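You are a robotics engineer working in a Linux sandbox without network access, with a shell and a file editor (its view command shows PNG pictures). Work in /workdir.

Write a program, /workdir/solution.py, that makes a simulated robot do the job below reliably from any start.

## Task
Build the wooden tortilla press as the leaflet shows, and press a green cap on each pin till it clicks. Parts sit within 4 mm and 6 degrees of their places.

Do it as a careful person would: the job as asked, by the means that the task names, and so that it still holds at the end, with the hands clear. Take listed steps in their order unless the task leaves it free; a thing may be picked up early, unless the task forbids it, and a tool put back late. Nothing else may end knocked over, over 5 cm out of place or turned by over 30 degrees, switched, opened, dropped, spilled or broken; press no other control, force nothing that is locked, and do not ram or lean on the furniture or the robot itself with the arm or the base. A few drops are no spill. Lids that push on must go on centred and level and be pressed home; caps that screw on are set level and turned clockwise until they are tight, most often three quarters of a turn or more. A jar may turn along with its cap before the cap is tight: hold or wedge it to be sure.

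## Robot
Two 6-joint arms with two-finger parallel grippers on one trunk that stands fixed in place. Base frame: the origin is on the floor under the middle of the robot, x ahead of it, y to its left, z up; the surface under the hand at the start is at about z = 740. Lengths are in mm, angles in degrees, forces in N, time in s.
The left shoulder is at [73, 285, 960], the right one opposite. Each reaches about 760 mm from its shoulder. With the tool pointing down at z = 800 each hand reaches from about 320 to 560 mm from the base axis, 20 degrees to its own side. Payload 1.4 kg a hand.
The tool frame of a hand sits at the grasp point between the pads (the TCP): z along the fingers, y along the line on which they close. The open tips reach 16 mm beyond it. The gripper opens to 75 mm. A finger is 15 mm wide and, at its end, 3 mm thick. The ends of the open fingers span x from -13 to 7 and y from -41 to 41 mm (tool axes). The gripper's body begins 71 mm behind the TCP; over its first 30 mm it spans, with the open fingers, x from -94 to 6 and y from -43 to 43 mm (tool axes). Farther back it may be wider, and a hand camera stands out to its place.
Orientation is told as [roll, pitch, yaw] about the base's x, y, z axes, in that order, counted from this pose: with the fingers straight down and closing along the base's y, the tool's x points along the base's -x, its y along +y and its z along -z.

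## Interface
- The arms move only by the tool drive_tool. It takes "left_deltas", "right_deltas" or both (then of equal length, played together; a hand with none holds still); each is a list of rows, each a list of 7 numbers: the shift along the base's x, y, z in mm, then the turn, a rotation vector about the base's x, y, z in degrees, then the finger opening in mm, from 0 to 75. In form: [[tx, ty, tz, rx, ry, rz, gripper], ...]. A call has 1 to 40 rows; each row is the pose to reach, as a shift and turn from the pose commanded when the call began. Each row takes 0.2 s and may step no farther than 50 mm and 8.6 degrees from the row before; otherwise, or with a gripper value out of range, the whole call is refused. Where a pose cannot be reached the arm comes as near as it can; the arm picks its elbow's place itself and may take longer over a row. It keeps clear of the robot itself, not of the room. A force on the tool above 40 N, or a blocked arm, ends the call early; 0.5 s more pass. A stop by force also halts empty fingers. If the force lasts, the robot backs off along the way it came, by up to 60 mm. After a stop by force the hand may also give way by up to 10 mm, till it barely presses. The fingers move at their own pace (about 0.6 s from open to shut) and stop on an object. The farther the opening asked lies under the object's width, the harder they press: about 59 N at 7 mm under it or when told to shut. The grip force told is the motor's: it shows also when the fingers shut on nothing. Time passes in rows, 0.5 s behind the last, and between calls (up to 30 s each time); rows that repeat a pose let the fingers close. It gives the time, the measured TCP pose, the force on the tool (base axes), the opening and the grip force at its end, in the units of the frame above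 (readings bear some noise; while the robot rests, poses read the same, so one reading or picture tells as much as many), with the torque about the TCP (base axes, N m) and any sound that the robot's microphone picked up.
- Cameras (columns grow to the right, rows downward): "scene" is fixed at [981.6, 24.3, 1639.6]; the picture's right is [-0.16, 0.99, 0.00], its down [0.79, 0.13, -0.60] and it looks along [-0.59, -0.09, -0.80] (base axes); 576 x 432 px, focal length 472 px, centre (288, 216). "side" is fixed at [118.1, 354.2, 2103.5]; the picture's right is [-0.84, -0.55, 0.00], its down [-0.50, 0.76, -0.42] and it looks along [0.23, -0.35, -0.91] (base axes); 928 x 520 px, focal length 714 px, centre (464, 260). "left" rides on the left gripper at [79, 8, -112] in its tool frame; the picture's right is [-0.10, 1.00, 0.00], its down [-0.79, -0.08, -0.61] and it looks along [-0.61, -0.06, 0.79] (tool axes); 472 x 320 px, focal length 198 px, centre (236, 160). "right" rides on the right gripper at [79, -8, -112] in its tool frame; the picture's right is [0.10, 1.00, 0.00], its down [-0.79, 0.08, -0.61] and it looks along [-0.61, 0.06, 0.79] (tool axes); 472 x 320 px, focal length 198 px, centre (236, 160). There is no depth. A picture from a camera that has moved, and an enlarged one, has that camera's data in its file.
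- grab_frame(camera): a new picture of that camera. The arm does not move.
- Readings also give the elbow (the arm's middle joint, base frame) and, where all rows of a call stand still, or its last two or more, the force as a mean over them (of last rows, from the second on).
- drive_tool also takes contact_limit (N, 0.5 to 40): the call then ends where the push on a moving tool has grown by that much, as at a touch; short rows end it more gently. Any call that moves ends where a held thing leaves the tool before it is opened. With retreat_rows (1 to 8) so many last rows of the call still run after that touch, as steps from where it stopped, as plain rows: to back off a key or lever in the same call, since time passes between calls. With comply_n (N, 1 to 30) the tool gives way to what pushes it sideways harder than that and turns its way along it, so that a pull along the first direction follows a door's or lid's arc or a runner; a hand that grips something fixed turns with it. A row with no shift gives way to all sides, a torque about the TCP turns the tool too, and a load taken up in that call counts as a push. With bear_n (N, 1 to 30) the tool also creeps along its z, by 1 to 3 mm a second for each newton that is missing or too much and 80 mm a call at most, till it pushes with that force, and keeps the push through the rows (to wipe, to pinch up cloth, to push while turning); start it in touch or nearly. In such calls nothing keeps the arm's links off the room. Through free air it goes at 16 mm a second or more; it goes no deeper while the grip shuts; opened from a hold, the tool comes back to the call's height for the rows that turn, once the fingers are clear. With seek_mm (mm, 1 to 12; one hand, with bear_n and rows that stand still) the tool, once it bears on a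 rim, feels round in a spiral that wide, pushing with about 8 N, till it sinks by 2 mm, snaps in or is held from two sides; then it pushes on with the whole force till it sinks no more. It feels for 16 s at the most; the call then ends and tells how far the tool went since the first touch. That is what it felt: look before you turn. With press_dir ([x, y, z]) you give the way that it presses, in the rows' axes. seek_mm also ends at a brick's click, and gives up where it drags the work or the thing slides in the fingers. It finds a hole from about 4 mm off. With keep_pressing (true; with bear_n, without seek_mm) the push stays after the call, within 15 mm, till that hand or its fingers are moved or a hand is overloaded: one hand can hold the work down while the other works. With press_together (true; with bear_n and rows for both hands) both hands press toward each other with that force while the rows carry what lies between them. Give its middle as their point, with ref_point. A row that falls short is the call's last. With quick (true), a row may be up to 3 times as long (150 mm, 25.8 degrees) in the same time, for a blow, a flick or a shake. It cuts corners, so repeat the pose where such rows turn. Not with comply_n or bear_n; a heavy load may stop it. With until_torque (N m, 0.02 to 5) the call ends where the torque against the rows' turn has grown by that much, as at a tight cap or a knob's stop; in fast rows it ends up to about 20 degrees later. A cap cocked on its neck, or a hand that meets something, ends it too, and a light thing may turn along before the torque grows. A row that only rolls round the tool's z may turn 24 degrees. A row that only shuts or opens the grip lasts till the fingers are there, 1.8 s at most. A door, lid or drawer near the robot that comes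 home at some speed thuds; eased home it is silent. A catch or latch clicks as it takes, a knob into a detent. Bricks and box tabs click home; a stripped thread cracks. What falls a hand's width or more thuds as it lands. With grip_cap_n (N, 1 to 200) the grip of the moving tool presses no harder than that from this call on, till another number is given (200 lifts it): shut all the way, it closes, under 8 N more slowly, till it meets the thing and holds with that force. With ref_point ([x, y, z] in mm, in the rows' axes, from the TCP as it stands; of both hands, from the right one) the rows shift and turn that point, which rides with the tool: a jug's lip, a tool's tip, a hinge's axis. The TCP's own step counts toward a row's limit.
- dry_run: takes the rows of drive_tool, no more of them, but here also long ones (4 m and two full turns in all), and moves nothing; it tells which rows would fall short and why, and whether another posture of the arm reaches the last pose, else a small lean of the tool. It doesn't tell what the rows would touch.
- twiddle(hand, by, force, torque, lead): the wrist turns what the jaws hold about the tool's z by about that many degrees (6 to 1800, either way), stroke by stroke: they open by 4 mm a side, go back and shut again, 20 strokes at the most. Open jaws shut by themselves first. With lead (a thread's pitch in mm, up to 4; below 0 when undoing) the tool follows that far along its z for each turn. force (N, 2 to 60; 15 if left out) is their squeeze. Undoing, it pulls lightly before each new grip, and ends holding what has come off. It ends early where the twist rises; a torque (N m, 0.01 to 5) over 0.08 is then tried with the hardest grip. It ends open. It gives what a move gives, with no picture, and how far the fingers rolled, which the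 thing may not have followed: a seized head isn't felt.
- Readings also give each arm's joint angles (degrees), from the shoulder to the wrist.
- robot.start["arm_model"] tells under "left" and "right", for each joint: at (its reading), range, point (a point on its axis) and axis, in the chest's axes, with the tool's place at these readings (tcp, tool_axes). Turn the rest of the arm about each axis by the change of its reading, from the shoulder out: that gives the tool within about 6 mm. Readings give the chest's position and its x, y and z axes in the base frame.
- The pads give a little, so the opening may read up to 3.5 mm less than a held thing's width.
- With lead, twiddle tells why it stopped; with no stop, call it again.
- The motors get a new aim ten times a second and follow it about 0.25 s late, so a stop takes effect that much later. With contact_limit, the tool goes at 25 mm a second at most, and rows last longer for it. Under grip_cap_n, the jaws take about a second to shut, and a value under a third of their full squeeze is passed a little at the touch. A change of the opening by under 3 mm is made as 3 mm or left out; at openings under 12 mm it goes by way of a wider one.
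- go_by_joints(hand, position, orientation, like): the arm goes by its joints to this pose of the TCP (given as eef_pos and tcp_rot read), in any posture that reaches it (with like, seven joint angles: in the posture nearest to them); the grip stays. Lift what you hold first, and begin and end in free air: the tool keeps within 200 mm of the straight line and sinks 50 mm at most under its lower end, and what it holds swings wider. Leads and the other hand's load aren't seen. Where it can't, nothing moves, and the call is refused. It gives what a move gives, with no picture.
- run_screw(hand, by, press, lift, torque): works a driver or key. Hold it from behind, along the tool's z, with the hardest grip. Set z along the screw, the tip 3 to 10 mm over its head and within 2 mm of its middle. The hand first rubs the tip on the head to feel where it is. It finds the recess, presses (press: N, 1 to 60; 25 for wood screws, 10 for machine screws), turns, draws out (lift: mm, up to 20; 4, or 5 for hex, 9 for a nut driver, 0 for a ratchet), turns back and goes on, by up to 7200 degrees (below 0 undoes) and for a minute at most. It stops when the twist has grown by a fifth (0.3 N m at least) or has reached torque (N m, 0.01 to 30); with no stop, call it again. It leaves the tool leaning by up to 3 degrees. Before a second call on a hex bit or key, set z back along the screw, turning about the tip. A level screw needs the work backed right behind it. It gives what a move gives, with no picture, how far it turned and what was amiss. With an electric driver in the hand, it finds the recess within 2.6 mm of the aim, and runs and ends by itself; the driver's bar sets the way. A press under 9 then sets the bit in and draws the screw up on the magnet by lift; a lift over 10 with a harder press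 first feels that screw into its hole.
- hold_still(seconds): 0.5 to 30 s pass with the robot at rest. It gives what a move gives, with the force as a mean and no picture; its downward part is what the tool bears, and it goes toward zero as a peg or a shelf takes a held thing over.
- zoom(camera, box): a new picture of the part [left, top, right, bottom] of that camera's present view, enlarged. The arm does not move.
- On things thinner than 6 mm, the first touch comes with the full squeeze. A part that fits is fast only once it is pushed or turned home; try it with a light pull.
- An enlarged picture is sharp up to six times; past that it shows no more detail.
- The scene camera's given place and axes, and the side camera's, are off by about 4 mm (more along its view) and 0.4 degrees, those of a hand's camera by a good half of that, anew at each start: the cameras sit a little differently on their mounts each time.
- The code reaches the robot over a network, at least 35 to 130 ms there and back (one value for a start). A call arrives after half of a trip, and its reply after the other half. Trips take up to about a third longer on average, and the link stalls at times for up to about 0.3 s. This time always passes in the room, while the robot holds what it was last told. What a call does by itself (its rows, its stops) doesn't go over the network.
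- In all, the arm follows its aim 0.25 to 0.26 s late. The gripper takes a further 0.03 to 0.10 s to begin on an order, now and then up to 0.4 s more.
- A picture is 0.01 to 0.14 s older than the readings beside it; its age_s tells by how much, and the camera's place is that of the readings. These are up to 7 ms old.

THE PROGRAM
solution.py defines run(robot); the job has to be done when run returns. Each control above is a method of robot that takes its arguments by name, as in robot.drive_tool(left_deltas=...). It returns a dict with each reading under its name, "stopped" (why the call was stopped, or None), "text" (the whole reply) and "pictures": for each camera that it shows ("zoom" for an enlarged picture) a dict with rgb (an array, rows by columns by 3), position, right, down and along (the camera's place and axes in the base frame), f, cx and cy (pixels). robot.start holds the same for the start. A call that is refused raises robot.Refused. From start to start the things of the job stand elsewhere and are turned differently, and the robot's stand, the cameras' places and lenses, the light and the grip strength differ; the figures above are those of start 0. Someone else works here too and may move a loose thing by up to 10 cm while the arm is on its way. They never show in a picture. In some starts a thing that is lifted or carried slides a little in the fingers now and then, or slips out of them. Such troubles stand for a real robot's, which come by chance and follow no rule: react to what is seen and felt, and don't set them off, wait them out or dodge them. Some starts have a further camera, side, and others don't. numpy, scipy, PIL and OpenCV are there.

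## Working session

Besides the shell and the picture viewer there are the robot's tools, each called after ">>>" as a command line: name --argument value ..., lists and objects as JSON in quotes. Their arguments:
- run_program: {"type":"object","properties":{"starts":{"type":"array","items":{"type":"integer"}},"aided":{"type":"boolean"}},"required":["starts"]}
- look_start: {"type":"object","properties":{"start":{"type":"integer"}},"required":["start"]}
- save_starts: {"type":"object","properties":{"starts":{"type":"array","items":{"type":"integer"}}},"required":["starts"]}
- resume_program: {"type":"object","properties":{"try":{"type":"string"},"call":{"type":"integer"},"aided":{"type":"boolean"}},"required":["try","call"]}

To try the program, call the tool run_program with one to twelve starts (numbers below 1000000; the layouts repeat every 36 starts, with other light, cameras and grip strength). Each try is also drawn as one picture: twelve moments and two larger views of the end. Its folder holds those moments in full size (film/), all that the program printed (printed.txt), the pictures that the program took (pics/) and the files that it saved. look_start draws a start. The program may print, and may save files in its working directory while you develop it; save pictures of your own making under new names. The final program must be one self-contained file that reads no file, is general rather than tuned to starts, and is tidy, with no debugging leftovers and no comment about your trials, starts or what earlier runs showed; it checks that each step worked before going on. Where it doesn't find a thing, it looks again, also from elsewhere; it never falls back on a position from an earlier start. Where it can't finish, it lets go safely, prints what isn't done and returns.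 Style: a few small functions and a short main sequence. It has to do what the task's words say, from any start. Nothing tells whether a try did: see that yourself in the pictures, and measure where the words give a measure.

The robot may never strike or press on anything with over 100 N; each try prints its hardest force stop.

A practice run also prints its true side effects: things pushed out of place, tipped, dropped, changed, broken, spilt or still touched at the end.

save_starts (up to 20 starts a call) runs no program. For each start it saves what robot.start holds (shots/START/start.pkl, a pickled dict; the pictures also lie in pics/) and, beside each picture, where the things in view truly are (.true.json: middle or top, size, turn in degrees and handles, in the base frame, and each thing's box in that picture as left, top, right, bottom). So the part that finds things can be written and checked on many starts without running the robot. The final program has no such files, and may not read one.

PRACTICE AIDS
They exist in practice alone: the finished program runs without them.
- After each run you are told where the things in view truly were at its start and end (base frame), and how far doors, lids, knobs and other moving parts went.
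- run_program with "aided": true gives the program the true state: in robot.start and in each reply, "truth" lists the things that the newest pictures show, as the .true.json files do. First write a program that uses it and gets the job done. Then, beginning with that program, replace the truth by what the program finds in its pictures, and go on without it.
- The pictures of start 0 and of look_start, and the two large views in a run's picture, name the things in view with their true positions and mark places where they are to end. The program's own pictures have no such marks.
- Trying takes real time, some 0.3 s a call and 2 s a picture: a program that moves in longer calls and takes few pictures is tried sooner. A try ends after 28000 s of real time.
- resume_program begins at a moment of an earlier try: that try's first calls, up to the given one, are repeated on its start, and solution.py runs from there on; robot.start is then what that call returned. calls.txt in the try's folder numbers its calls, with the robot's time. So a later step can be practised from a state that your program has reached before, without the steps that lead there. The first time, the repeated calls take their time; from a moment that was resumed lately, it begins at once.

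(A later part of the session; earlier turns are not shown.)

```bash
cd /workdir && cat lib/j_plan.py lib/k_jobs.py lib/m_cap.py
```

```text
# ---------------------------------------------------------------- planning

BACK = pose(-45 * Z)  # where the tool stands before it takes hold and after it lets go
LIFT = 45 * Z
HARDEST_PUSH = 28
SLACK = 13  # by which the fingers open wider than what they take
# tool poses that point away from the shoulder, with a corner of the fingertips at the origin
POKES = spin(Z, np.array([0, 0, 180])) @ spin(Y, np.array([142, 134, 212])) @ pose([(-7, 0, -16), (-7, 0, -16), (7, 0, -16)])


@dataclasses.dataclass
class Move:
    """A part is taken with a grip and brought to a pose, which is its seat or a place to change hands.

    With a skew the hand comes turned by that angle, and the closing fingers swing the part round.
    """
    cost: float
    part: Part
    arm: Arm
    grip: np.ndarray
    width: float
    skew: float
    target: np.ndarray
    final: bool


def swung(poses, centres, angle):
    """The pose(s) turned about the vertical through the centre(s)."""
    return pose(centres) @ spin(Z, angle) @ pose(-centres) @ poses


def skewed(tools, angle):
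    return swung(tools, (tools @ PINCH)[..., :3, 3], angle)


def opening(width, skew=0):
    return float(min(75, width + SLACK + 0.85 * abs(skew)))


def reach_costs(rig, tools, floors, ways_out):
    """For each pose of a part, each arm and each grip: how hard it is to hold it there, to come and to go."""
    corners = np.vstack([grid(*box.T) for box in gripper_shape(40).boxes])
    possible = (tools[..., 2, :3] @ corners.T).min(-1) + tools[..., 2, 3] > floors[:, None]
    costs = np.full((len(tools), 2, tools.shape[1]), np.inf)
    for side, arm in enumerate(rig.arms):
        stages = tools, tools @ BACK, moved(tools, ways_out[:, None])
        costs[:, side][possible] = sum(strain(arm.solve(T[possible])) for T in stages) / 2
    return costs


def push_costs(arm, tools, point, force):
    """How far the soft joints must aim beyond each tool pose to push with the force at the point; infinite if too far."""
    q, costs = arm.solve(tools), np.full(tools.shape[:-2], np.inf)
    reached = np.isfinite(strain(q))
    if reached.any():
        aims = q[reached] + arm.give(q[reached], force, inv(tools[reached]) @ pose(point))
        possible = np.minimum(aims - LOWER - (0, 0, 15, 0, 0, 0), UPPER - aims).min(-1) > 3
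        costs[reached] = np.where(possible, norm((arm.ideal_tool(aims) - tools[reached])[:, :3, 3], axis=1) / 50, np.inf)
    return costs


def crowding(rig, arm, part, tool, width, way_out, skew=0):
    """A cost that rises as the room for the arm runs out when it holds the part with the tool at that pose."""
    things = [thing for thing in rig.things() if thing is not part]
    shut = arm.solve(moved(tool, np.outer((0, 0.2, 0.5, 1), way_out))), width
    wide = arm.solve(np.array([tool, tool @ pose(-20 * Z), tool @ BACK])), opening(width, skew)
    room = min(min(clearance(arm.solids(*way), things).min(),
                   room_from_robot(arm, *way).min() / 2 + (1.5 if arm.held is part else -0.5)) for way in (shut, wide))
    if skew:
        room = min(room, clearance(arm.solids(*wide), [part]).min() - 1)
        if not lies_free(rig, part, swung(part.T, (tool @ PINCH)[:3, 3], skew)):
            return np.inf
    return 1.5 / (room + 1) if room > -0.3 else np.inf


def lies_free(rig, part, T):
    return not sunk(part.shape, T, [rig.stage] + [other for other in rig.placed() if other is not part], 3)


def resting_places(rig, part, turns, count):
    """Poses in which the part can be put down on the board or the bed, clear of the rest."""
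    holder, draw = rig.holder(part), np.random.default_rng(rig.setbacks)
    upside = -holder.grasp()[2, :3] if holder else part.T[2, :3]
    rests = [max(rest @ turns, key=lambda T: T[2, :3] @ upside) for rest in part.rests]
    places = carry(rig.stage.T, draw.uniform((-190, -370, 0), (70, 370, 0), (4000, 3)))
    places[:, 2] = floor_under(places, [rig.stage])
    poses = pose(places, np.outer(draw.uniform(0, 360, 4000), Z)) @ draw.choice(rests, 4000)
    feet = carry(poses, part.shape.middle + part.shape.half * grid(*[(-0.7, 0.7)] * 3))
    poses = poses[(np.abs(floor_under(feet.reshape(-1, 3), [rig.stage]).reshape(-1, 8) - places[:, 2:]) < 1).all(1)]
    poses = poses[clearance([Body('', part.shape, moved(poses, 6 * Z))], [rig.stage]) > 5]
    return poses[clearance([Body('', part.shape, poses)], [p for p in rig.placed() if p is not part]) > 12][:count]


def cheapest_chain(costs, seats):
    """The cheapest list of (pose, arm, grip) from the first pose to a seat, by way of the other poses."""
    onward = np.where(seats, 0, np.inf)
    for _ in range(3):
        carried = (costs + onward[:, None, None]).min(0)
        onward = np.where(seats, 0, 3 + (costs + carried).min((1, 2)))
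        onward[0] = np.inf
    carried, chain, at = (costs + onward[:, None, None]).min(0), [], 0
    while not seats[at] and np.isfinite((costs[at] + carried).min()) and len(chain) < 8:
        side, grip = np.unravel_index((costs[at] + carried).argmin(), carried.shape)
        chain += [(at, side, grip), (at := (costs[:, side, grip] + onward).argmin(), side, grip)]
    return chain if seats[at] else []


def plan(rig, part, job, stopovers, skew):
    """The first move of the cheapest way to bring the part to its seat, with so many places to change hands at."""
    holder, seats = rig.holder(part), job.seats(rig)
    grips, widths = part.grips, part.widths
    extras = part.costs + np.random.default_rng(rig.setbacks).uniform(0, 0.4 * rig.setbacks, len(grips))
    if holder:
        grips, widths, extras = np.r_[grips, [inv(holder.grasp()) @ pose(-2.5 * Z)]], np.r_[widths, holder.width], np.r_[extras, 0]
    poses = np.concatenate([[part.T], seats, resting_places(rig, part, job.turns, stopovers)])
    is_seat = np.isin(np.arange(len(poses)) - 1, range(len(seats)))
    tools, floors = poses[:, None] @ grips, floor_under(poses[:, :3, 3], [rig.stage] + rig.furniture)
    ways_out = np.where(is_seat[:, None], job.way_out(rig, poses), LIFT)
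    tools[0], floors[0], ways_out[0] = skewed(tools[0], skew), -np.inf, job.lift(rig, part)
    costs, checked = reach_costs(rig, tools, floors, ways_out) + extras / 2 + 0.5, set()
    costs[is_seat] += job.left(rig, seats)[:, None, None] / 7
    if job.name == 'cap':
        side = int(job.place[1] < 0)
        costs[is_seat, side] += push_costs(rig.arms[side], tools[is_seat], seats[0, :3, 3], HARDEST_PUSH * job.way)
        costs[is_seat, 1 - side] = np.inf
    if holder:
        checked.add(start := (0, rig.arms.index(holder), len(grips) - 1))
        costs[0], costs[start] = np.inf, 0
    while len(checked) < 800 and (chain := cheapest_chain(costs, is_seat)):
        if checked.issuperset(chain):
            at, side, grip = chain[1]
            cost = sum(costs[link] + 1.5 for link in chain) + abs(skew) / 8
            note('plan', part.name, cost, skew, [(int(a), int(s), int(g)) for a, s, g in chain], len(checked))
            return Move(cost, part, rig.arms[side], grips[grip], widths[grip], skew, poses[at], is_seat[at])
        for at, side, grip in set(chain) - checked:
            costs[at, side, grip] += crowding(rig, rig.arms[side], part, tools[at, grip], widths[grip], ways_out[at],
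                                              skew * (at == 0)) - 0.5
        checked.update(chain)
    return None


def best_move(rig, parts, job):
    """The cheapest first move for any of the parts: direct if that is easy, with a skew if nothing else will do."""
    for stopovers, skews in ((0, [0]), (300, [0]), (300, [-15, 15, -25, 25]), (300, [-35, 35, -43, 43])):
        moves = [move for part in parts for skew in skews if (move := plan(rig, part, job, stopovers, skew))]
        best = min(moves, key=lambda move: move.cost, default=None)
        if best and (stopovers or best.cost < 7 + 2 * abs(job.way[0])):
            return best
    return None


def best_drag(rig, posts, job):
    """For posts that no grip can take: the arm, the post, the tool's pose in its hole, and the shift that helps most."""
    offers = []
    for arm, post, heading, length in itertools.product(rig.arms, posts, np.arange(0, 360, 30), (30, 50)):
        start, shift = post.T, length * spin(Z, heading)[:3, 0]
        hole = carry(start, post.shape.hole)[0] + 7 * Z
        x, y, _ = hole - arm.stand[:3, 3]
        tools = pose(hole, np.arctan2(y, x) / RAD * Z) @ POKES
        tools = [T for T in tools if np.isfinite(strain(arm.solve(np.array([T, moved(T, shift), T @ BACK])))).all()
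                 and crowding(rig, arm, post, T, 0, shift) < np.inf]
        if tools and abs(start[2, 0]) > 0.8 and lies_free(rig, post, moved(start, shift)):
            post.local = moved(start, shift)
            move = best_move(rig, [post], job)
            offers.append((-move.cost if move else RANDOM.random() - 99, arm, post, inv(start) @ tools[0], shift))
            post.local = start
    if not offers:
        raise Setback(f'no way to take the {job.name}')
    return best_of(offers)[1:]


# ---------------------------------------------------------------- the steps of the leaflet

@dataclasses.dataclass
class Job:
    """One part's place in the press, in the bed's frame."""
    name: str
    place: tuple
    turns: np.ndarray  # the turns that leave the part as it was
    way: np.ndarray  # along which it goes in
    depth: float  # how far it goes from first touch to its place
    lead: tuple  # its point that goes in first
    leeway: tuple  # how far it may be off its place, in mm and degrees
    hosts: tuple = ()  # the jobs whose parts take this one
    part: Part = None

    def seat(self, rig):
        shifts = [carry(host.part.T - rig.stage.T @ pose(host.place), host.part.shape.hole)[0] for host in self.hosts]
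        return moved(rig.stage.T @ pose(self.place), sum(shifts, STILL) / max(1, len(shifts)))

    def supports(self, rig):
        """The parts that take this one, taken to be nearer their seats till measured anew; a pin may roll and slide out."""
        for host in self.hosts:
            seat, slack = host.seat(rig), np.abs(host.way) * X
            miss = gap(seat, host.part.T)
            host.part.local = nudge(seat, miss * (1 + np.r_[slack * (miss[0] < 0), slack]) / 2)
            host.part.cov = spread(0.55 + 0.6 * slack, 0.7 + 2 * slack)
        return [host.part for host in self.hosts]

    def seats(self, rig):
        """Poses at which the hand may let go; a pin may be left short of its place, to be pushed home by its head."""
        if not self.way[0]:
            return self.seat(rig) @ self.turns
        shorts = np.outer((3, 17) if self.name == 'pin' else [3], -self.way)
        return (self.seat(rig) @ pose(shorts[:, None], np.outer(np.arange(0, 360, 15), X))).reshape(-1, 4, 4)

    def left(self, rig, poses):
        """How far a part at the pose(s) still has to go in."""
        return (self.seat(rig) - poses)[..., :3, 3] @ rig.stage.T[:3, :3] @ self.way

    def way_out(self, rig, poses):
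        return np.multiply.outer(self.left(rig, poses) - self.depth - 12, rig.stage.T[:3, :3] @ self.way)

    def lift(self, rig, part):
        """The shift that frees a part once it is gripped."""
        return self.way_out(rig, part.T) if self.engages(rig, part) else LIFT

    def nearest_turn(self, rig, part):
        return self.turns[norm(gap(self.seat(rig), part.T @ self.turns)[:, 3:], axis=1).argmin()]

    def miss(self, rig, part):
        """Shift and turn from the place to the part."""
        return gap(self.seat(rig), part.T @ self.nearest_turn(rig, part)) * (1, 1, 1, 1 - abs(self.way[0]), 1, 1)

    def candidates(self, rig):
        loose = [part for part in rig.placed() if part.name == self.name and not part.fitted]
        return [part for part in loose if rig.holder(part) or self.engages(rig, part)] or loose

    def check(self, rig):
        """Whether the step is done: a part sits free in the place, or a cap has clicked onto its pin."""
        for part in self.candidates(rig) if self.part is None else ():
            sits = (np.abs(self.miss(rig, part)) <= self.leeway).all()
            if self.engages(rig, part): note('  miss', self.name, self.miss(rig, part))
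            if not rig.holder(part) and (rig.clicked() and self.engages(rig, part) if self.name == 'cap' else sits):
                self.part, part.fitted, part.local = part, True, part.T @ self.nearest_turn(rig, part)
        return self.part is not None

    def engages(self, rig, part):
        miss = self.miss(rig, part)
        return norm(np.cross(miss[:3], self.way)) < 10 and abs(miss[:3] @ self.way) < self.depth and norm(miss[3:]) < 15


def leaflet_steps():
    half, eighth = spin(Z, np.array([0, 180])), spin(X, np.arange(0, 360, 45))
    posts = [Job(name, (x, y, 4.2 + height / 2), half, -Z, 23.8, (0, 0, -height / 2), (2.5, 2.5, 1.5, 4, 4, 4))
             for x in (21.8, -21.8) for name, y, height in (('tall post', -112, 99.8), ('short post', 112, 74.6))]
    tall, short = posts[::2], posts[1::2]
    lid = Job('lid', (0, 0, 28), half[:1], -Z, 29.3, (0, 112, 33.6), (2.5, 2.2, 2.2, 2, 2, 2), short)
    lever = Job('lever', (0, 11.5, 86), spin(Y, np.array([0, 180])), -Z, 30, (0, -123.5, 0), (2.5, 2.2, 2.2, 2, 4, 2), tall)
    pins = [Job('pin', (-0.8, y, z), eighth, X, 72, (44, 0, 0), (3, 3, 3, 5, 5, 5), hosts)
            for y, z, hosts in ((112, 61.3, short), (-112, 86.3, tall))]
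    caps = [Job('cap', (40.2, *pin.place[1:]), eighth, -X, 12.3, (-9.3, 0, 0), pin.leeway, [pin]) for pin in pins]
    return [*posts, lid, pins[0], lever, pins[1], *caps]


# ---------------------------------------------------------------- the caps

def brace(rig, job, pin):
    """Takes the job's pin by its head from the front, and slides it home; returns the arm, and the pin's pose in it."""
    arm = rig.arms[job.place[1] > 0]
    ways = grips(Y, X, 20, [-44 * X], range(-50, 51, 10), 12) + grips(Y, -Z, 20, [-41 * X], range(-40, 41, 10), 5)
    way, holds = rig.stage.T[:3, 0], np.array([grip for grip, _, _ in all_round(ways, X, 10)])
    tools = pin.T @ holds
    costs = push_costs(arm, tools, pin.T[:3, 3], HARDEST_PUSH * way) + strain(arm.solve(tools)) + strain(arm.solve(tools @ BACK))
    for k in np.argsort(costs)[:np.isfinite(costs).sum()]:
        solids = arm.solids(arm.solve(np.array([tools[k], tools[k] @ BACK])), opening(20))
        if crowding(rig, arm, pin, tools[k], 20, STILL) < 0.7 + 0.3 * rig.setbacks and clearance(solids, rig.other(arm).solids()).min() > 25:
            break
    else:
        raise Setback('no way to back the pin')
    arm.grip = opening(20)
    note('brace', arm.name, costs[k], tools[k][:3, 2], tools[k][:3, 1], arm.solve(tools[k]))
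    travel(rig, arm, arm.solve(tools[k] @ BACK))
    confirm(rig, arm, pin, spread(1.5, 1.5))
    glide(rig, arm, pin.T @ holds[k] @ pose(-18 * Z))
    settle(rig, arm, pin.T @ holds[k] @ pose(-18 * Z), HERE, (1.5, 1.5, 2, 2, 2, 2))
    glide(rig, arm, pin.T @ holds[k], pace=3)
    settle(rig, arm, pin.T @ holds[k], HERE, (1.5, 1, 1.5, 2, 2, 2))
    set_grip(rig, arm, 0)
    note('  width', arm.width, gap(pin.T @ holds[k], arm.tool))
    if abs(arm.width - 20) > 4:
        raise Setback('the fingers missed the head of the pin')
    tip = inv(arm.tool) @ pin.T
    glide(rig, arm, moved(pin.T, way * (3 + job.left(rig, pin.T))), tip, pace=2)
    pin.local = arm.tool @ tip
    return arm, tip


def press(fitting, other, backing):
    """Gives cap and pin ever harder pushes against each other till the cap clicks, and eases off again."""
    rig, arm, backed = fitting.rig, fitting.arm, other.solve(other.tool)

    def push(forces):
        q, forces = arm.solve(fitting.goal(fitting.left()) @ inv(fitting.tip())), np.reshape(forces, (-1, 1))
        paths = {arm: q + arm.give(q, forces * fitting.way, fitting.tip()),
                 other: backed + other.give(backed, -1.05 * forces * fitting.way, backing)}
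        rig.drive({hand: np.clip(path, LOWER + 3, UPPER - 3) for hand, path in paths.items()})
        note('    push', forces.max(), gap(fitting.goal(0), arm.tool @ fitting.tip()), rig.clicked())

    for force in range(4, HARDEST_PUSH + 5, 2):
        push(np.interp((1, 2, 3, 4, 4, 4, 4, 3, 2, 1, 0), (0, 4), (min(force, 8), force)))
        if rig.clicked():
            break
    push((6, 4, 2, 0))
    if not rig.clicked():
        raise Setback('the cap does not click')
```

```bash
cd /workdir && cat lib/l_handle.py lib/n_main.py lib/z_run.py
```

```text
# ---------------------------------------------------------------- handling

def slippage(arm):
    """How far the held part may have slid and swung between the fingers."""
    axes = np.kron(np.eye(2), arm.grasp()[:3, :3])
    return axes.T @ spread((2.5, 0.7, 2.5), (0.8, 4, 0.8)) @ axes


def pick(rig, move, way_out):
    arm, part = move.arm, move.part
    park(rig, rig.other(arm))
    arm.grip, rig.busy = opening(move.width, move.skew), part
    travel(rig, arm, arm.solve(skewed(part.T @ move.grip, move.skew) @ BACK))
    confirm(rig, arm, part, spread(2.5, 2.5))
    tool = skewed(part.T @ move.grip, move.skew)
    glide(rig, arm, tool)
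    settle(rig, arm, tool, HERE, (1.5, 1.2, 1.2, 1.5, 1.5, 1.5))
    note('  arrive', gap(tool, arm.tool))
    set_grip(rig, arm, 0)
    note('  width', arm.width)
    if abs(arm.width - move.width) > 4:
        raise Setback(f'the fingers missed the {part.name}')
    part.local = arm.tool @ inv(nudge(move.grip, gap(tool, arm.tool) * (1, 0, 1, 0, 1, 0)))
    part.attach(arm.camera)
    arm.held, part.cov = part, spread(1, 0.7)
    glide(rig, arm, moved(arm.tool, way_out), pace=7)
    confirm(rig, arm, part, slippage(arm) * (1 + abs(move.skew) / 10))


def release(rig, arm):
    """Lets the support take what the hand holds, opens the fingers and draws them back."""
    part, arm.held = arm.held, None
    rig.drive({arm: np.linspace(arm.aim, arm.q, 3)[1:]})
    if part:
        part.attach(None)
    tool = arm.tool
    if arm.grip == 0:
        set_grip(rig, arm, arm.width + SLACK * (arm.width > 3) + 0.1)
    glide(rig, arm, tool @ BACK)


def put_down(rig, arm, target):
    part = arm.held
    travel(rig, arm, arm.solve(moved(target, 25 * Z) @ inv(arm.grasp())))
    confirm(rig, arm, part, slippage(arm))
    glide(rig, arm, moved(target, 3 * Z), arm.grasp())
    settle(rig, arm, moved(target, 3 * Z), arm.grasp(), (3, 3, 3, 1, 1, 1))
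    glide(rig, arm, moved(part.T, (target[2, 3] - part.T[2, 3] - 1.5) * Z), arm.grasp(), pace=2)
    release(rig, arm)
    confirm(rig, arm, part, spread(2, 2))


def drag(rig, arm, post, tool, shift):
    """Draws a lying post along with a fingertip in its hole."""
    park(rig, rig.other(arm))
    arm.grip, rig.busy = 0.0, post
    travel(rig, arm, arm.solve(post.T @ tool @ BACK))
    confirm(rig, arm, post, spread(2.5, 2.5))
    hole = post.T @ tool @ PINCH
    glide(rig, arm, moved(hole, 4 * Z), PINCH)
    settle(rig, arm, moved(hole, 3 * Z), PINCH, [1.5] * 6)
    glide(rig, arm, hole, PINCH, -4 * Z, 1)
    glide(rig, arm, moved(hole, shift), PINCH, 1.6 * unit(shift) - 4 * Z, 3)
    post.local = moved(post.T, ((arm.tool @ PINCH - hole)[:3, 3]) * (1, 1, 0))
    glide(rig, arm, arm.tool @ BACK)
    confirm(rig, arm, post, spread(4, 8))


def bring(rig, job):
    """Takes a part to the job's place, changing the grip on the way where that is needed."""
    parts = job.candidates(rig)
    for _ in range(8):
        move = best_move(rig, parts, job)
        if move is None:
            drag(rig, *best_drag(rig, [part for part in parts if 'post' in part.name and not rig.holder(part)], job))
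            continue
        parts = [move.part]
        if not move.arm.held:
            pick(rig, move, job.lift(rig, move.part))
        elif move.final:
            return move
        else:
            put_down(rig, move.arm, move.target)
    raise Setback(f'no good grip on the {job.name}')


class Fitting:
    """A held part on its way into a job's place; its tip is the point that goes in first."""

    def __init__(self, rig, job, move):
        self.rig, self.arm, self.job = rig, move.arm, job
        self.turn = pose(turn=rotvec(inv(job.seat(rig)) @ move.target))
        self.way, self.long = rig.stage.T[:3, :3] @ job.way, move.part.shape.half.max() > 80
        self.within = np.r_[0.6 + 0.9 * np.abs(job.way), [0.45 if self.long else 1] * 3]

    def goal(self, left):
        return moved(self.job.seat(self.rig) @ self.turn @ pose(self.job.lead), -left * self.way)

    def tip(self):
        return self.arm.grasp() @ pose(self.job.lead)

    def offset(self):
        return (self.goal(0) - self.arm.tool @ self.tip())[:3, 3]

    def left(self):
        return self.offset() @ self.way

    def hover(self):
        travel(self.rig, self.arm, self.arm.solve(self.goal(self.job.depth + 12) @ inv(self.tip())))

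    def look(self, doubt):
        confirm(self.rig, self.arm, self.arm.held, doubt, self.goal(self.job.depth)[:3, 3], self.job.supports(self.rig))

    def advance(self, aside, force, end):
        """Goes on in short steps till the part is in or catches."""
        while (before := self.left()) > end:
            target = moved(self.goal(max(before - 7.5, -0.5 if self.long else -1.5)), aside)
            if before > self.job.depth - 1:
                creep(self.rig, self.arm, target, self.tip(), self.within, force)
            else:
                glide(self.rig, self.arm, target, self.tip(), force, 2)
            if self.long and before > self.job.depth - 6:
                self.look(slippage(self.arm) / 4)
            note('    step', gap(self.goal(0), self.arm.tool @ self.tip()))
            if before - self.left() < min(2, before - end) or norm(np.cross(self.offset(), self.way)) > 3.5:
                return

    def sideways(self):
        """How far a long part, which nothing guides lengthwise, is off its place."""
        if self.long:
            self.look(slippage(self.arm) / 4)
        note('    sideways', self.offset())
        return self.long * abs(self.offset() @ self.rig.stage.T[:3, 1])

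    def insert(self, end, tries):
        """Lines the part up and slides it in till that much is left; where it catches, backs off, looks and tries again."""
        rig, arm, left = self.rig, self.arm, self.job.depth
        self.look(slippage(arm))
        for stalls in range(tries):
            ahead = np.clip(left, 0, self.job.depth) + (4 if self.long else 2.7)
            glide(rig, arm, self.goal(ahead), self.tip(), pace=3)
            self.look(slippage(arm) / 9)
            aside = np.cross(self.way, RANDOM.normal(0, 0.2 * min(stalls, 5), 3)) * (left > 3.5)
            settle(rig, arm, moved(self.goal(ahead), aside), self.tip(), self.within)
            note('  lined up', gap(self.goal(0), arm.tool @ self.tip()), aside)
            self.advance(aside, self.way * min(stalls, 5) * (ahead < self.job.depth and not self.long), end)
            if (left := self.left()) < end + 1.5 and self.sideways() < 1.3 + 0.08 * stalls:
                return
        raise Setback(f'the {arm.held.name} does not go in')


# ---------------------------------------------------------------- the job

def fit_part(rig, job):
    """Fetches a part and puts it in the job's place; a cap is pressed on while the other hand backs its pin."""
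    move = bring(rig, job)
    fitting = Fitting(rig, job, move)
    fitting.hover()
    if job.name == 'cap':
        other, backing = brace(rig, job.hosts[0], job.hosts[0].part)
        fitting.insert(4, 5)
        press(fitting, other, backing)
        release(rig, move.arm)
        release(rig, other)
    else:
        fitting.insert(max(0.8, job.left(rig, move.target) - 2.5), 12)
        release(rig, move.arm)
    confirm(rig, move.arm, move.part, spread(1.5, 1.5), None, job.supports(rig))


def push_home(rig, job):
    """Slides a pin home that is through both posts but stands out."""
    for pin in job.candidates(rig):
        if pin.name == 'pin' and not rig.holder(pin) and job.engages(rig, pin) and job.left(rig, pin.T) < 24:
            park(rig, rig.arms[job.place[1] < 0])
            arm, _ = brace(rig, job, pin)
            rig.busy = pin
            release(rig, arm)
            confirm(rig, arm, pin, spread(2.5, 2.5), None, job.supports(rig))


def draw_back(rig, job, arm):
    """Gets a hand out of the work, with the part that it still holds, unless that is a cap which has clicked."""
    if arm.held and arm.width > 5 and not (job.name == 'cap' and rig.clicked()):
        if job.engages(rig, arm.held):
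            glide(rig, arm, moved(arm.tool, job.way_out(rig, arm.held.T)))
    elif arm.held or room_along(rig, arm, arm.q[None])[0] < 6:
        release(rig, arm)


def recover(rig, job):
    """After a setback, frees the hands, and has the part looked for again that they were busy with."""
    for arm in sorted(rig.arms, key=lambda arm: arm.held is None):
        draw_back(rig, job, arm)
    part = rig.busy
    if part and (arm := rig.holder(part)):
        remeasure(rig, arm, part, 3 * slippage(arm))
    elif part:
        for arm in rig.arms:
            rise(rig, arm)
        part.hunches = [part.T, job.seat(rig) @ inv(job.nearest_turn(rig, part))]
        part.local = rig.busy = None


def complete(rig, job):
    """Does one step of the leaflet; after a setback, tries again in another way."""
    rig.heard, rig.busy = [], None
    for rig.setbacks in range(10):
        try:
            note('JOB', job.name, job.place, rig.setbacks)
            rig.laundry.local = moved(rig.stage.T, -10 * max(0, rig.setbacks - 2) * Z)
            if rig.setbacks:
                recover(rig, job)
            find_parts(rig)
            for action in (push_home, fit_part, push_home):
                if not job.check(rig):
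                    action(rig, job)
            if job.check(rig):
                return
        except (Setback, rig.robot.Refused, ValueError) as trouble:
            note('SETBACK', trouble, *([__import__('traceback').format_exc()] if isinstance(trouble, ValueError) else []))
            print(f'{job.name}: {trouble}')
    raise Setback(f'the {job.name} could not be fitted')


def next_job(rig, jobs):
    """The next step of the leaflet; of the posts, those that stand upright go first."""
    left = [job for job in jobs if job.part is None]
    easy = [job for job in left if 'post' in job.name and any(abs(part.T[2, 2]) > 0.9 for part in job.candidates(rig))]
    return (easy or left or [None])[0]


def set_aside(rig, job, arm):
    """Puts down what the arm holds, on a free place that it can reach."""
    part, grip = arm.held, inv(arm.grasp())
    for T in resting_places(rig, part, job.turns, 600):
        if np.isfinite(strain(arm.solve(T @ grip))) and crowding(rig, arm, part, T @ grip, arm.width, LIFT) < 1.5:
            return put_down(rig, arm, T)


def stand_clear(rig, job):
    """Frees the hands and takes them away from the work."""
    for arm in rig.arms * 3:
        with contextlib.suppress(Setback, rig.robot.Refused, ValueError):
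            draw_back(rig, job, arm)
            if arm.held:
                set_aside(rig, job, arm)
            park(rig, arm)


def run(robot):
    rig, jobs = Rig(robot), leaflet_steps()
    try:
        find_stage(rig)
        while job := next_job(rig, jobs):
            complete(rig, job)
    except (Setback, robot.Refused) as trouble:
        print(f'Stopped: {trouble}.')
    left = [job for job in jobs if job.part is None]
    if rig.stage.local is not None:
        stand_clear(rig, (left or jobs)[0])
    print('Not fitted: ' + ', '.join(job.name for job in left) if left else 'The press is built, and both caps clicked.')
```

```bash
cd /workdir && cat lib/g_look.py lib/h_find.py lib/i_survey.py
```

```text
# ---------------------------------------------------------------- looking

def take_bearings(rig, views):
    """Places a camera whose pose is still doubtful by the bed and the board."""
    camera, solids = views[0].camera, [rig.stage] + rig.placed()
    start, doubt = camera.local, camera.cov
    swivel(views[0], [rig.stage])
    camera.cov = spread(np.sqrt(np.diag(doubt)[:3]) + 5, 1)
    fit(views[:1], [rig.stage], [camera], solids)
    camera.cov = spread(3, 0.5)
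    share, count = agreement(fit(views, [rig.stage], [camera], solids, (0.5, 0.1)), rig.stage)
    if share > 0.55 and count > 100:
        camera.cov = inv(inv(camera.cov) + inv(doubt))
        return True
    camera.local, camera.cov = start, doubt
    return False


def observe(rig, views, parts=()):
    """Fits the cameras and the given parts to the views; returns the agreement for each view and body."""
    cameras = list(dict.fromkeys([view.camera for view in views] + [part.parent for part in parts if part.parent]))
    found = fit(views, [rig.stage, *parts], cameras + list(parts), [rig.stage] + rig.placed())
    for arm in rig.arms:
        if arm.camera in cameras:
            arm.learn()
    for camera in rig.fixed:
        if camera in cameras:
            camera.cov = camera.cov + spread(0.1, 0.01)
    return found


def sight(rig, camera, points):
    """The share of the points that the camera can see now."""
    view = View(rig.lenses[camera.name], camera)
    solids = [rig.stage] + rig.placed() + rig.blockers(camera)
    return np.mean(view.holds(*view.project(points)) & (first_hit(camera.T[:3, 3], points, solids, 1) > 0.97))


def fixed_views(rig, point, span):
    """Enlarged views of the point from those fixed cameras that see it."""
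    around = point + grid((-20, 20), (-20, 20), (10, 30))
    return [rig.snap(camera, point, span) for camera in rig.fixed if sight(rig, camera, around) > 0.4]


def vantage(rig, arm, point, distance, side=Z):
    """The cost and the posture from which the arm's camera sees the point best, from about that side."""
    back = unit(side + RANDOM.normal(0, 0.5, (1500, 3)))
    right = unit(np.cross(back, RANDOM.normal(size=back.shape)))
    eyes = pose(point + back * distance * RANDOM.uniform(0.9, 1.2, (len(back), 1)))
    eyes[:, :3, :3] = np.stack([right, np.cross(right, back), -back], -1)
    postures = arm.solve(eyes @ spin(X, -17) @ inv(arm.mount))
    costs = strain(postures) + 4 * (1 - back @ unit(side)) + np.nan_to_num(norm(postures - arm.q, axis=1)) / 150
    best = np.argsort(costs)[:min(60, np.isfinite(costs).sum())]
    for k in best[room_along(rig, arm, postures[best]) > 25] if len(best) else ():
        if first_hit(eyes[k, :3, 3], point[None], rig.placed() + rig.other(arm).solids())[0] > 0.85:
            return costs[k], postures[k]
    return np.inf, None


def overview(rig, point, span, distance=340, side=Z, arms=None):
    """Views of the surroundings of a point from the better placed of the arms, fit to keep."""
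    offers = [(*vantage(rig, arm, point, distance, side), arm) for arm in arms or rig.arms]
    _, posture, arm = min(offers, key=lambda offer: offer[0])
    if posture is None:
        return []
    try:
        travel(rig, arm, posture)
    except Setback:
        return []
    views = [rig.snap(arm.camera), rig.snap(arm.camera, point, span)]
    if np.diag(arm.camera.cov)[3:].max() < 0.6:
        observe(rig, views)
    elif take_bearings(rig, views):
        arm.learn()
    else:
        return []
    for view in views:
        view.camera = Body(arm.name, None, arm.camera.T, arm.camera.cov)
    return views


# ---------------------------------------------------------------- finding things

WAYS = np.vstack([Z, spin(Z, np.arange(8) * 22.5)[:, :3, 0]])
CONVINCING = 0.57  # the merit from which a find counts
SIDES = Z, Z - X, Z + X, Z - Y, Z + Y
FLIPS = pose(turn=[0 * X, 180 * Z, 180 * Y, 180 * X])


def likeness(colours, hue):
    """How well colours match a hue, which is given by the logarithms of red and of blue over green."""
    logs = np.log(colours + 12)
    return np.exp(-0.5 * sum(((logs[..., k] - logs[..., 1] - mean) / width) ** 2 for k, (mean, width) in zip((0, 2), hue)))


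def clue_maps(view, known, hue, blur):
    """For each pixel, how clearly an unexplained edge runs by along each of the WAYS, and how well the hue fits."""
    unexplained = np.ones(view.size[::-1], np.float32)
    for body in known:
        _, pixels, _, normals, _, _ = outline(view, body, visible_edges(view, body, known, 3))
        lines = np.stack([pixels + normals[:, ::-1] * (-k, k) for k in (-2.5, 2.5)], 1)
        cv2.polylines(unexplained, list(np.int32(lines)), False, 0, 3)
    columns, rows = np.meshgrid(*(np.float32(np.arange(n) - c) for n, c in zip(view.size, view.centre)))
    normals = [(rows * z - view.f * y, view.f * x - columns * z) for x, y, z in (WAYS @ view.camera.T[:3, :3]).tolist()]
    maps = [edges - 0.7 * cv2.blur(edges, (int(12 * blur),) * 2) for edges in edge_maps(view, normals, blur, unexplained)]
    return np.dstack(maps + [likeness(view.image, hue)])


def free_depth(view, pixels, bodies):
    """How far the view reaches at each pixel before it meets one of the bodies."""
    blocks = grid(*(np.arange(2, n + 2, 4) for n in view.size))
    ends = carry(view.camera.T, np.c_[(blocks - view.centre) / view.f, np.ones(len(blocks))])
    depths = first_hit(view.camera.T[:3, 3], ends, bodies + view.blockers, 1).reshape(-1, (view.size[1] + 3) // 4)
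    return depths[pixels[:, 0] // 4, pixels[:, 1] // 4]


def evidence(views, known, hue, cells, size):
    """For each cell of space, the mean clues from those views in which nothing hides it."""
    total, count = np.zeros((len(cells), len(WAYS) + 1), np.float32), np.full((len(cells), 1), 0.5, np.float32)
    for view in views:
        pixels, depth = view.project(cells)
        seen = np.flatnonzero(view.holds(pixels, depth, 2))
        pixels = pixels[seen].astype(int)
        clear = depth[seen] < free_depth(view, pixels, known) + 2 * size
        if clear.any():
            maps = clue_maps(view, known, hue, 0.5 * size * view.f / np.median(depth[seen]))
            total[seen[clear]] += maps[pixels[clear, 1], pixels[clear, 0]]
            count[seen[clear]] += 1
    return total / count


def floor_under(points, bodies):
    """The height of the highest of the bodies at each point's place."""
    floor = np.full(len(points), -np.inf)
    for body in bodies:
        local = carry(inv(body.T), points)[:, :2]
        for low, high in body.shape.boxes:
            inside = ((local > low[:2]) & (local < high[:2])).all(1)
            floor[inside] = np.maximum(floor[inside], body.T[2, 3] + high[2])
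    return floor


def sunk(shape, T, bodies, depth):
    return bool(clearance([Body('', shape, T[None])], bodies)[0] < -depth)


def candidates(views, known, thing, rests, places, size, most):
    """The poses, among the resting poses at the places, that the views bear out best."""
    shape = thing.shape
    chosen = np.unique(np.c_[shape.points // (3 * size), shape.edge], axis=0, return_index=True)[1]
    chosen = chosen[::len(chosen) // 70 + 1]
    ways = np.abs(shape.along[chosen] @ rests[:, :3, :3].swapaxes(1, 2) @ WAYS.T).argmax(-1)
    ways = np.c_[ways, np.full((len(rests), len(shape.core)), len(WAYS))]
    points = np.round(carry(rests, np.vstack([shape.points[chosen], shape.core])) / size).astype(int)
    steps = np.round(places / size).astype(int)
    low, high = steps.min(0) + points.min((0, 1)), steps.max(0) + points.max((0, 1)) + 1
    cells = (np.indices(high - low).reshape(3, -1).T + low) * size
    clues, strides = evidence(views, known, thing.hue, cells, size).T.ravel(), np.cumprod([1, *(high - low)[:0:-1]])[::-1]
    starts, scores = (steps - low) @ strides, []
    for shifts in points @ strides + ways * len(cells):
        edges, hues = (sum(clues[starts + k] for k in some) / len(some) for some in np.split(shifts, [len(chosen)]))
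        scores.append(edges * (hues + 0.1))
    scores = np.array(scores)
    found = []
    while len(found) < most and scores.max() > 0:
        rest, place = np.unravel_index(scores.argmax(), scores.shape)
        T = moved(rests[rest], places[place])
        alike = np.sum(np.abs(np.sum(rests * rests[rest], 1)[:, :3]), 1) > 2.85
        scores[np.ix_(alike, np.abs(steps - steps[place]).max(1) <= 2)] = -1
        found += [T] * (not sunk(shape, T, known, 5))
    return found


def hole_signs(view, body, solids):
    """Up to 1 for each of the body's holes that the view shows; below 0 where it shows a plain face instead."""
    marks, signs = body.shape.points[body.shape.flat], 0
    for side in np.unique(np.sign(marks[:, 0])):
        rim = marks[np.sign(marks[:, 0]) == side]
        points = carry(body.T, np.vstack([rim.mean(0) + size * (rim - rim.mean(0)) for size in (0.45, 1.6)]))
        pixels, depth = view.project(points)
        if view.holds(pixels, depth).all() and (first_hit(view.camera.T[:3, 3], points, solids + view.blockers, 0.3) > 1).all():
            inside, around = np.median(np.log(view.image[tuple(pixels[:, ::-1].astype(int).T)] + 12).reshape(2, -1, 3), 1)
            clearness = np.clip(np.sqrt(np.linalg.eigvalsh(np.cov(pixels.T))[0] + 1e-6) / 2 - 0.4, 0, 1)
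            signs += clearness * min(np.abs(inside - around).max() / 0.22 - 0.8, 1)
    return signs


def audition(views, known, part, T, leeway, loose=True):
    """Fits a copy of the part, starting from T; returns how well it does, and the copy."""
    axes = np.kron(np.eye(2), T[:3, :3])
    trial = Body(part.name, part.shape, T, axes.T @ leeway @ axes)
    share, count = agreement(fit(views, [trial], [trial], known + [trial], (1, 0.4, 0.15, 0.05)), trial)
    merit = share * count / (count + 20) + 0.15 * np.tanh(sum(hole_signs(view, trial, known + [trial]) for view in views))
    core, hues = carry(trial.T, part.shape.core), [0]
    for view in views:
        pixels, depth = view.project(core)
        seen = view.holds(pixels, depth) & (first_hit(view.camera.T[:3, 3], core, known + view.blockers, 1) > 1)
        hues.extend(likeness(view.image[tuple(pixels[seen, ::-1].astype(int).T)], part.hue))
    return merit * min(1, 0.5 + np.mean(hues)) * (not (loose and sunk(part.shape, trial.T, known, 3))), trial


def find(rig, part, views, middle, reach):
    """The likeliest pose of the part within reach of the middle, its merit, and its lead over the part turned round."""
    known, size = [rig.stage] + [other for other in rig.placed() if other is not part], part.grain
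    places = middle * (1, 1, 0) + grid(*(np.arange(-r, r, size) for r in reach), [0])
    places[:, 2] = floor_under(places, [rig.stage] + rig.furniture)
    places, trials = places[np.isfinite(places[:, 2])], [(0, Body(part.name, None, pose(middle)))]
    trials += [audition(views, known, part, T, spread(4, 4), loose=False) for T in part.hunches]
    for rests, leeway in ((part.rests, spread((size, size, 2), (2, 2, 8))), (part.leans, spread(6, 8))):
        turned = (spin(Z, np.arange(0, 360, part.yaw_step))[:, None] @ rests).reshape(-1, 4, 4)
        if len(places) and (rests is part.rests or best_of(trials)[0] < CONVINCING):
            guesses = candidates(views, known, part, turned, places, size, part.guesses)
            trials += [audition(views, known, part, T, leeway) for T in guesses]
            trials += [audition(views, known, part, best_of(trials)[1].T @ flip, leeway) for flip in FLIPS]
    merit, best = best_of(trials)
    rivals = [m for m, t in trials[-len(FLIPS):] if norm(carry(t.T - best.T, part.shape.hole)) > 10]
    note(part.name, np.array([t[0] for t in trials]), max(rivals, default=0))
    return best, merit, merit - max(rivals, default=0)


def best_of(trials):
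    return max(trials, key=lambda trial: trial[0])


def locate(rig, part, middle, reach, views=(), sides=SIDES):
    """Looks for the part, in the views and then from one side after the other, till it is found."""
    views, focus, span = list(views), middle, 2 * min(*reach, 170) + 2 * part.shape.half.max()
    for side in [None] * bool(views) + list(sides):
        if side is not None:
            views += overview(rig, focus, span, max(200, 0.9 * span), side) + fixed_views(rig, focus, span)
        best, merit, lead = find(rig, part, views, middle, reach)
        if merit > CONVINCING:
            part.local, part.cov, part.unsure = best.local, best.cov, lead < 0.11 or merit < 0.7
            return
        if merit > 0.4:
            focus = best.T[:3, 3]


def make_sure(rig, part):
    """Looks at a part from close by, and for its hole from either end, till it is clear how it lies."""
    views, part.hunches = [], [part.T]
    for T in part.T @ FLIPS:
        hole = carry(T, part.shape.hole)[0]
        views += overview(rig, hole, 130, 200, 1.1 * Z - T[:3, 0]) + fixed_views(rig, hole, 130)
        best, merit, lead = find(rig, part, views, part.T[:3, 3], (16, 16))
        if merit > CONVINCING and lead > 0.09:
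            break
    part.local, part.cov, part.unsure = best.local if merit > CONVINCING else None, best.cov, False


def remeasure(rig, arm, part, doubt, point=None, hosts=()):
    """Measures the part anew from close by, with the parts that are to take it; tells whether it was there."""
    span, point = (60 + 2 * part.shape.half.max(), part.T[:3, 3]) if point is None else (110, point)
    views = [rig.snap(arm.camera), rig.snap(arm.camera, point, span)] + fixed_views(rig, point, span)
    before, part.cov = part.local, part.cov + doubt
    share, count = agreement(observe(rig, views, [part, *hosts]), part)
    note('  confirm', part.name, share, count, gap(before, part.local), np.sqrt(np.diag(part.cov)))
    if share < 0.72:
        trials = [(share, part.local)]
        while len(trials) < (12 if best_of(trials)[0] > 0.76 else 60):
            step = RANDOM.multivariate_normal(np.zeros(6), (4 + len(trials) / 6) * doubt)
            part.local, part.cov = nudge(before, step), 3 * doubt
            share, count = agreement(fit(views, [part], [part], [rig.stage] + rig.placed()), part)
            trials.append((share * (count > 25), part.local))
        part.local, part.cov = best_of(trials)[1], doubt
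        share, count = agreement(observe(rig, views, [part, *hosts]), part)
        note('  again', part.name, share, count, gap(before, part.local), np.array([t[0] for t in trials]))
    if share < 0.6 or count < 25:
        part.local, part.cov = before, doubt
    return part.local is not before


def confirm(rig, arm, part, *details):
    if not remeasure(rig, arm, part, *details):
        raise Setback(f'the {part.name} is not where it should be')


TABLE = (-260, -900, -100), (600, 500, -12)
LAUNDRY = ((-200, -700, -12), (22, -478, 32)), ((100, -700, -12), (280, -475, 42))
KEEP_OUT = ((-260, -700, 0), (200, 450, 105)), ((130, -400, 0), (500, 400, 140)), ((220, -400, 0), (500, 400, 260))


def find_stage(rig):
    """Finds the board and the bed with the fixed cameras, and places these cameras by them."""
    places, yaws = grid(np.arange(300, 700, 6), np.arange(-400, 400, 6), [752]), spin(Z, np.arange(-8, 9, 1.5))
    for swing in (0, -35, 20):
        rig.drive({arm: steps(arm, arm.aim, PARKED + (swing, 0, 0, 0, 0, 0)) for arm in rig.arms})
        views, trials = [rig.snap(camera) for camera in rig.fixed], []
        for view in views:
            for T in candidates([view], [], rig.stage, yaws, places, 6, 3):
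                trial = Body('stage', rig.stage.shape, T, spread((6, 6, 3), (0.4, 0.4, 1)))
                share, count = agreement(fit([view], [trial], [trial]), trial)
                trials.append(((share - 0.45) * count, pose([*trial.T[:2, 3], 752], rotvec(trial.T) * Z)))
        merit, rig.stage.local = best_of(trials)
        if merit > 30:
            middle = rig.stage.T[:3, 3]
            rig.fixed = [v.camera for v in views if take_bearings(rig, [v, rig.snap(v.camera, middle, 400)])]
            _, rig.laundry = rig.furniture = [Body('', Shape(boxes, pitch=999), rig.stage.T) for boxes in ([TABLE], LAUNDRY)]
            return
    raise Setback('the press bed is not to be seen')


def survey(rig):
    """Views of the whole work place."""
    spots = carry(rig.stage.T, [(-60, -250, 0), (-60, 0, 0), (-60, 250, 0)])
    views = [rig.snap(camera, spot, 520) for camera in rig.fixed for spot in spots]
    for arm, spots in ((rig.right, [(0, -100), (-130, -130), (-130, -370), (100, -400), (120, -150)]),
                       (rig.left, [(0, 60), (-140, 120), (0, 290), (130, 60)])):
        for x, y in spots:
            views += overview(rig, carry(rig.stage.T, [(x, y, 20)])[0], 250, arms=[arm])
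        park(rig, arm)
    return views


def find_parts(rig):
    """Finds the parts whose places are not known, keeping high above them, then settles which way round they lie."""
    def missing():
        return [part for part in rig.parts if part.local is None]

    views, rig.keep_out = [], [Body('anything', Shape(KEEP_OUT, pitch=999), rig.stage.T)]
    try:
        for part in missing():
            if part.hunches:
                locate(rig, part, part.hunches[0][:3, 3], (140, 140), sides=SIDES[:3])
        for sides in ((), SIDES[:1], SIDES[1:]):
            views += survey(rig) if missing() else []
            for part in missing():
                middle, reach = ((260, 0, 0), (100, 250)) if part.name == 'leaflet' else ((0, -50, 0), (240, 480))
                locate(rig, part, carry(rig.stage.T, [middle])[0], reach, views, sides)
    finally:
        rig.keep_out = []
    for part in rig.placed():
        if part.unsure and not missing():
            make_sure(rig, part)
    if missing():
        raise Setback(f'the {missing()[0].name} is not to be found')
```

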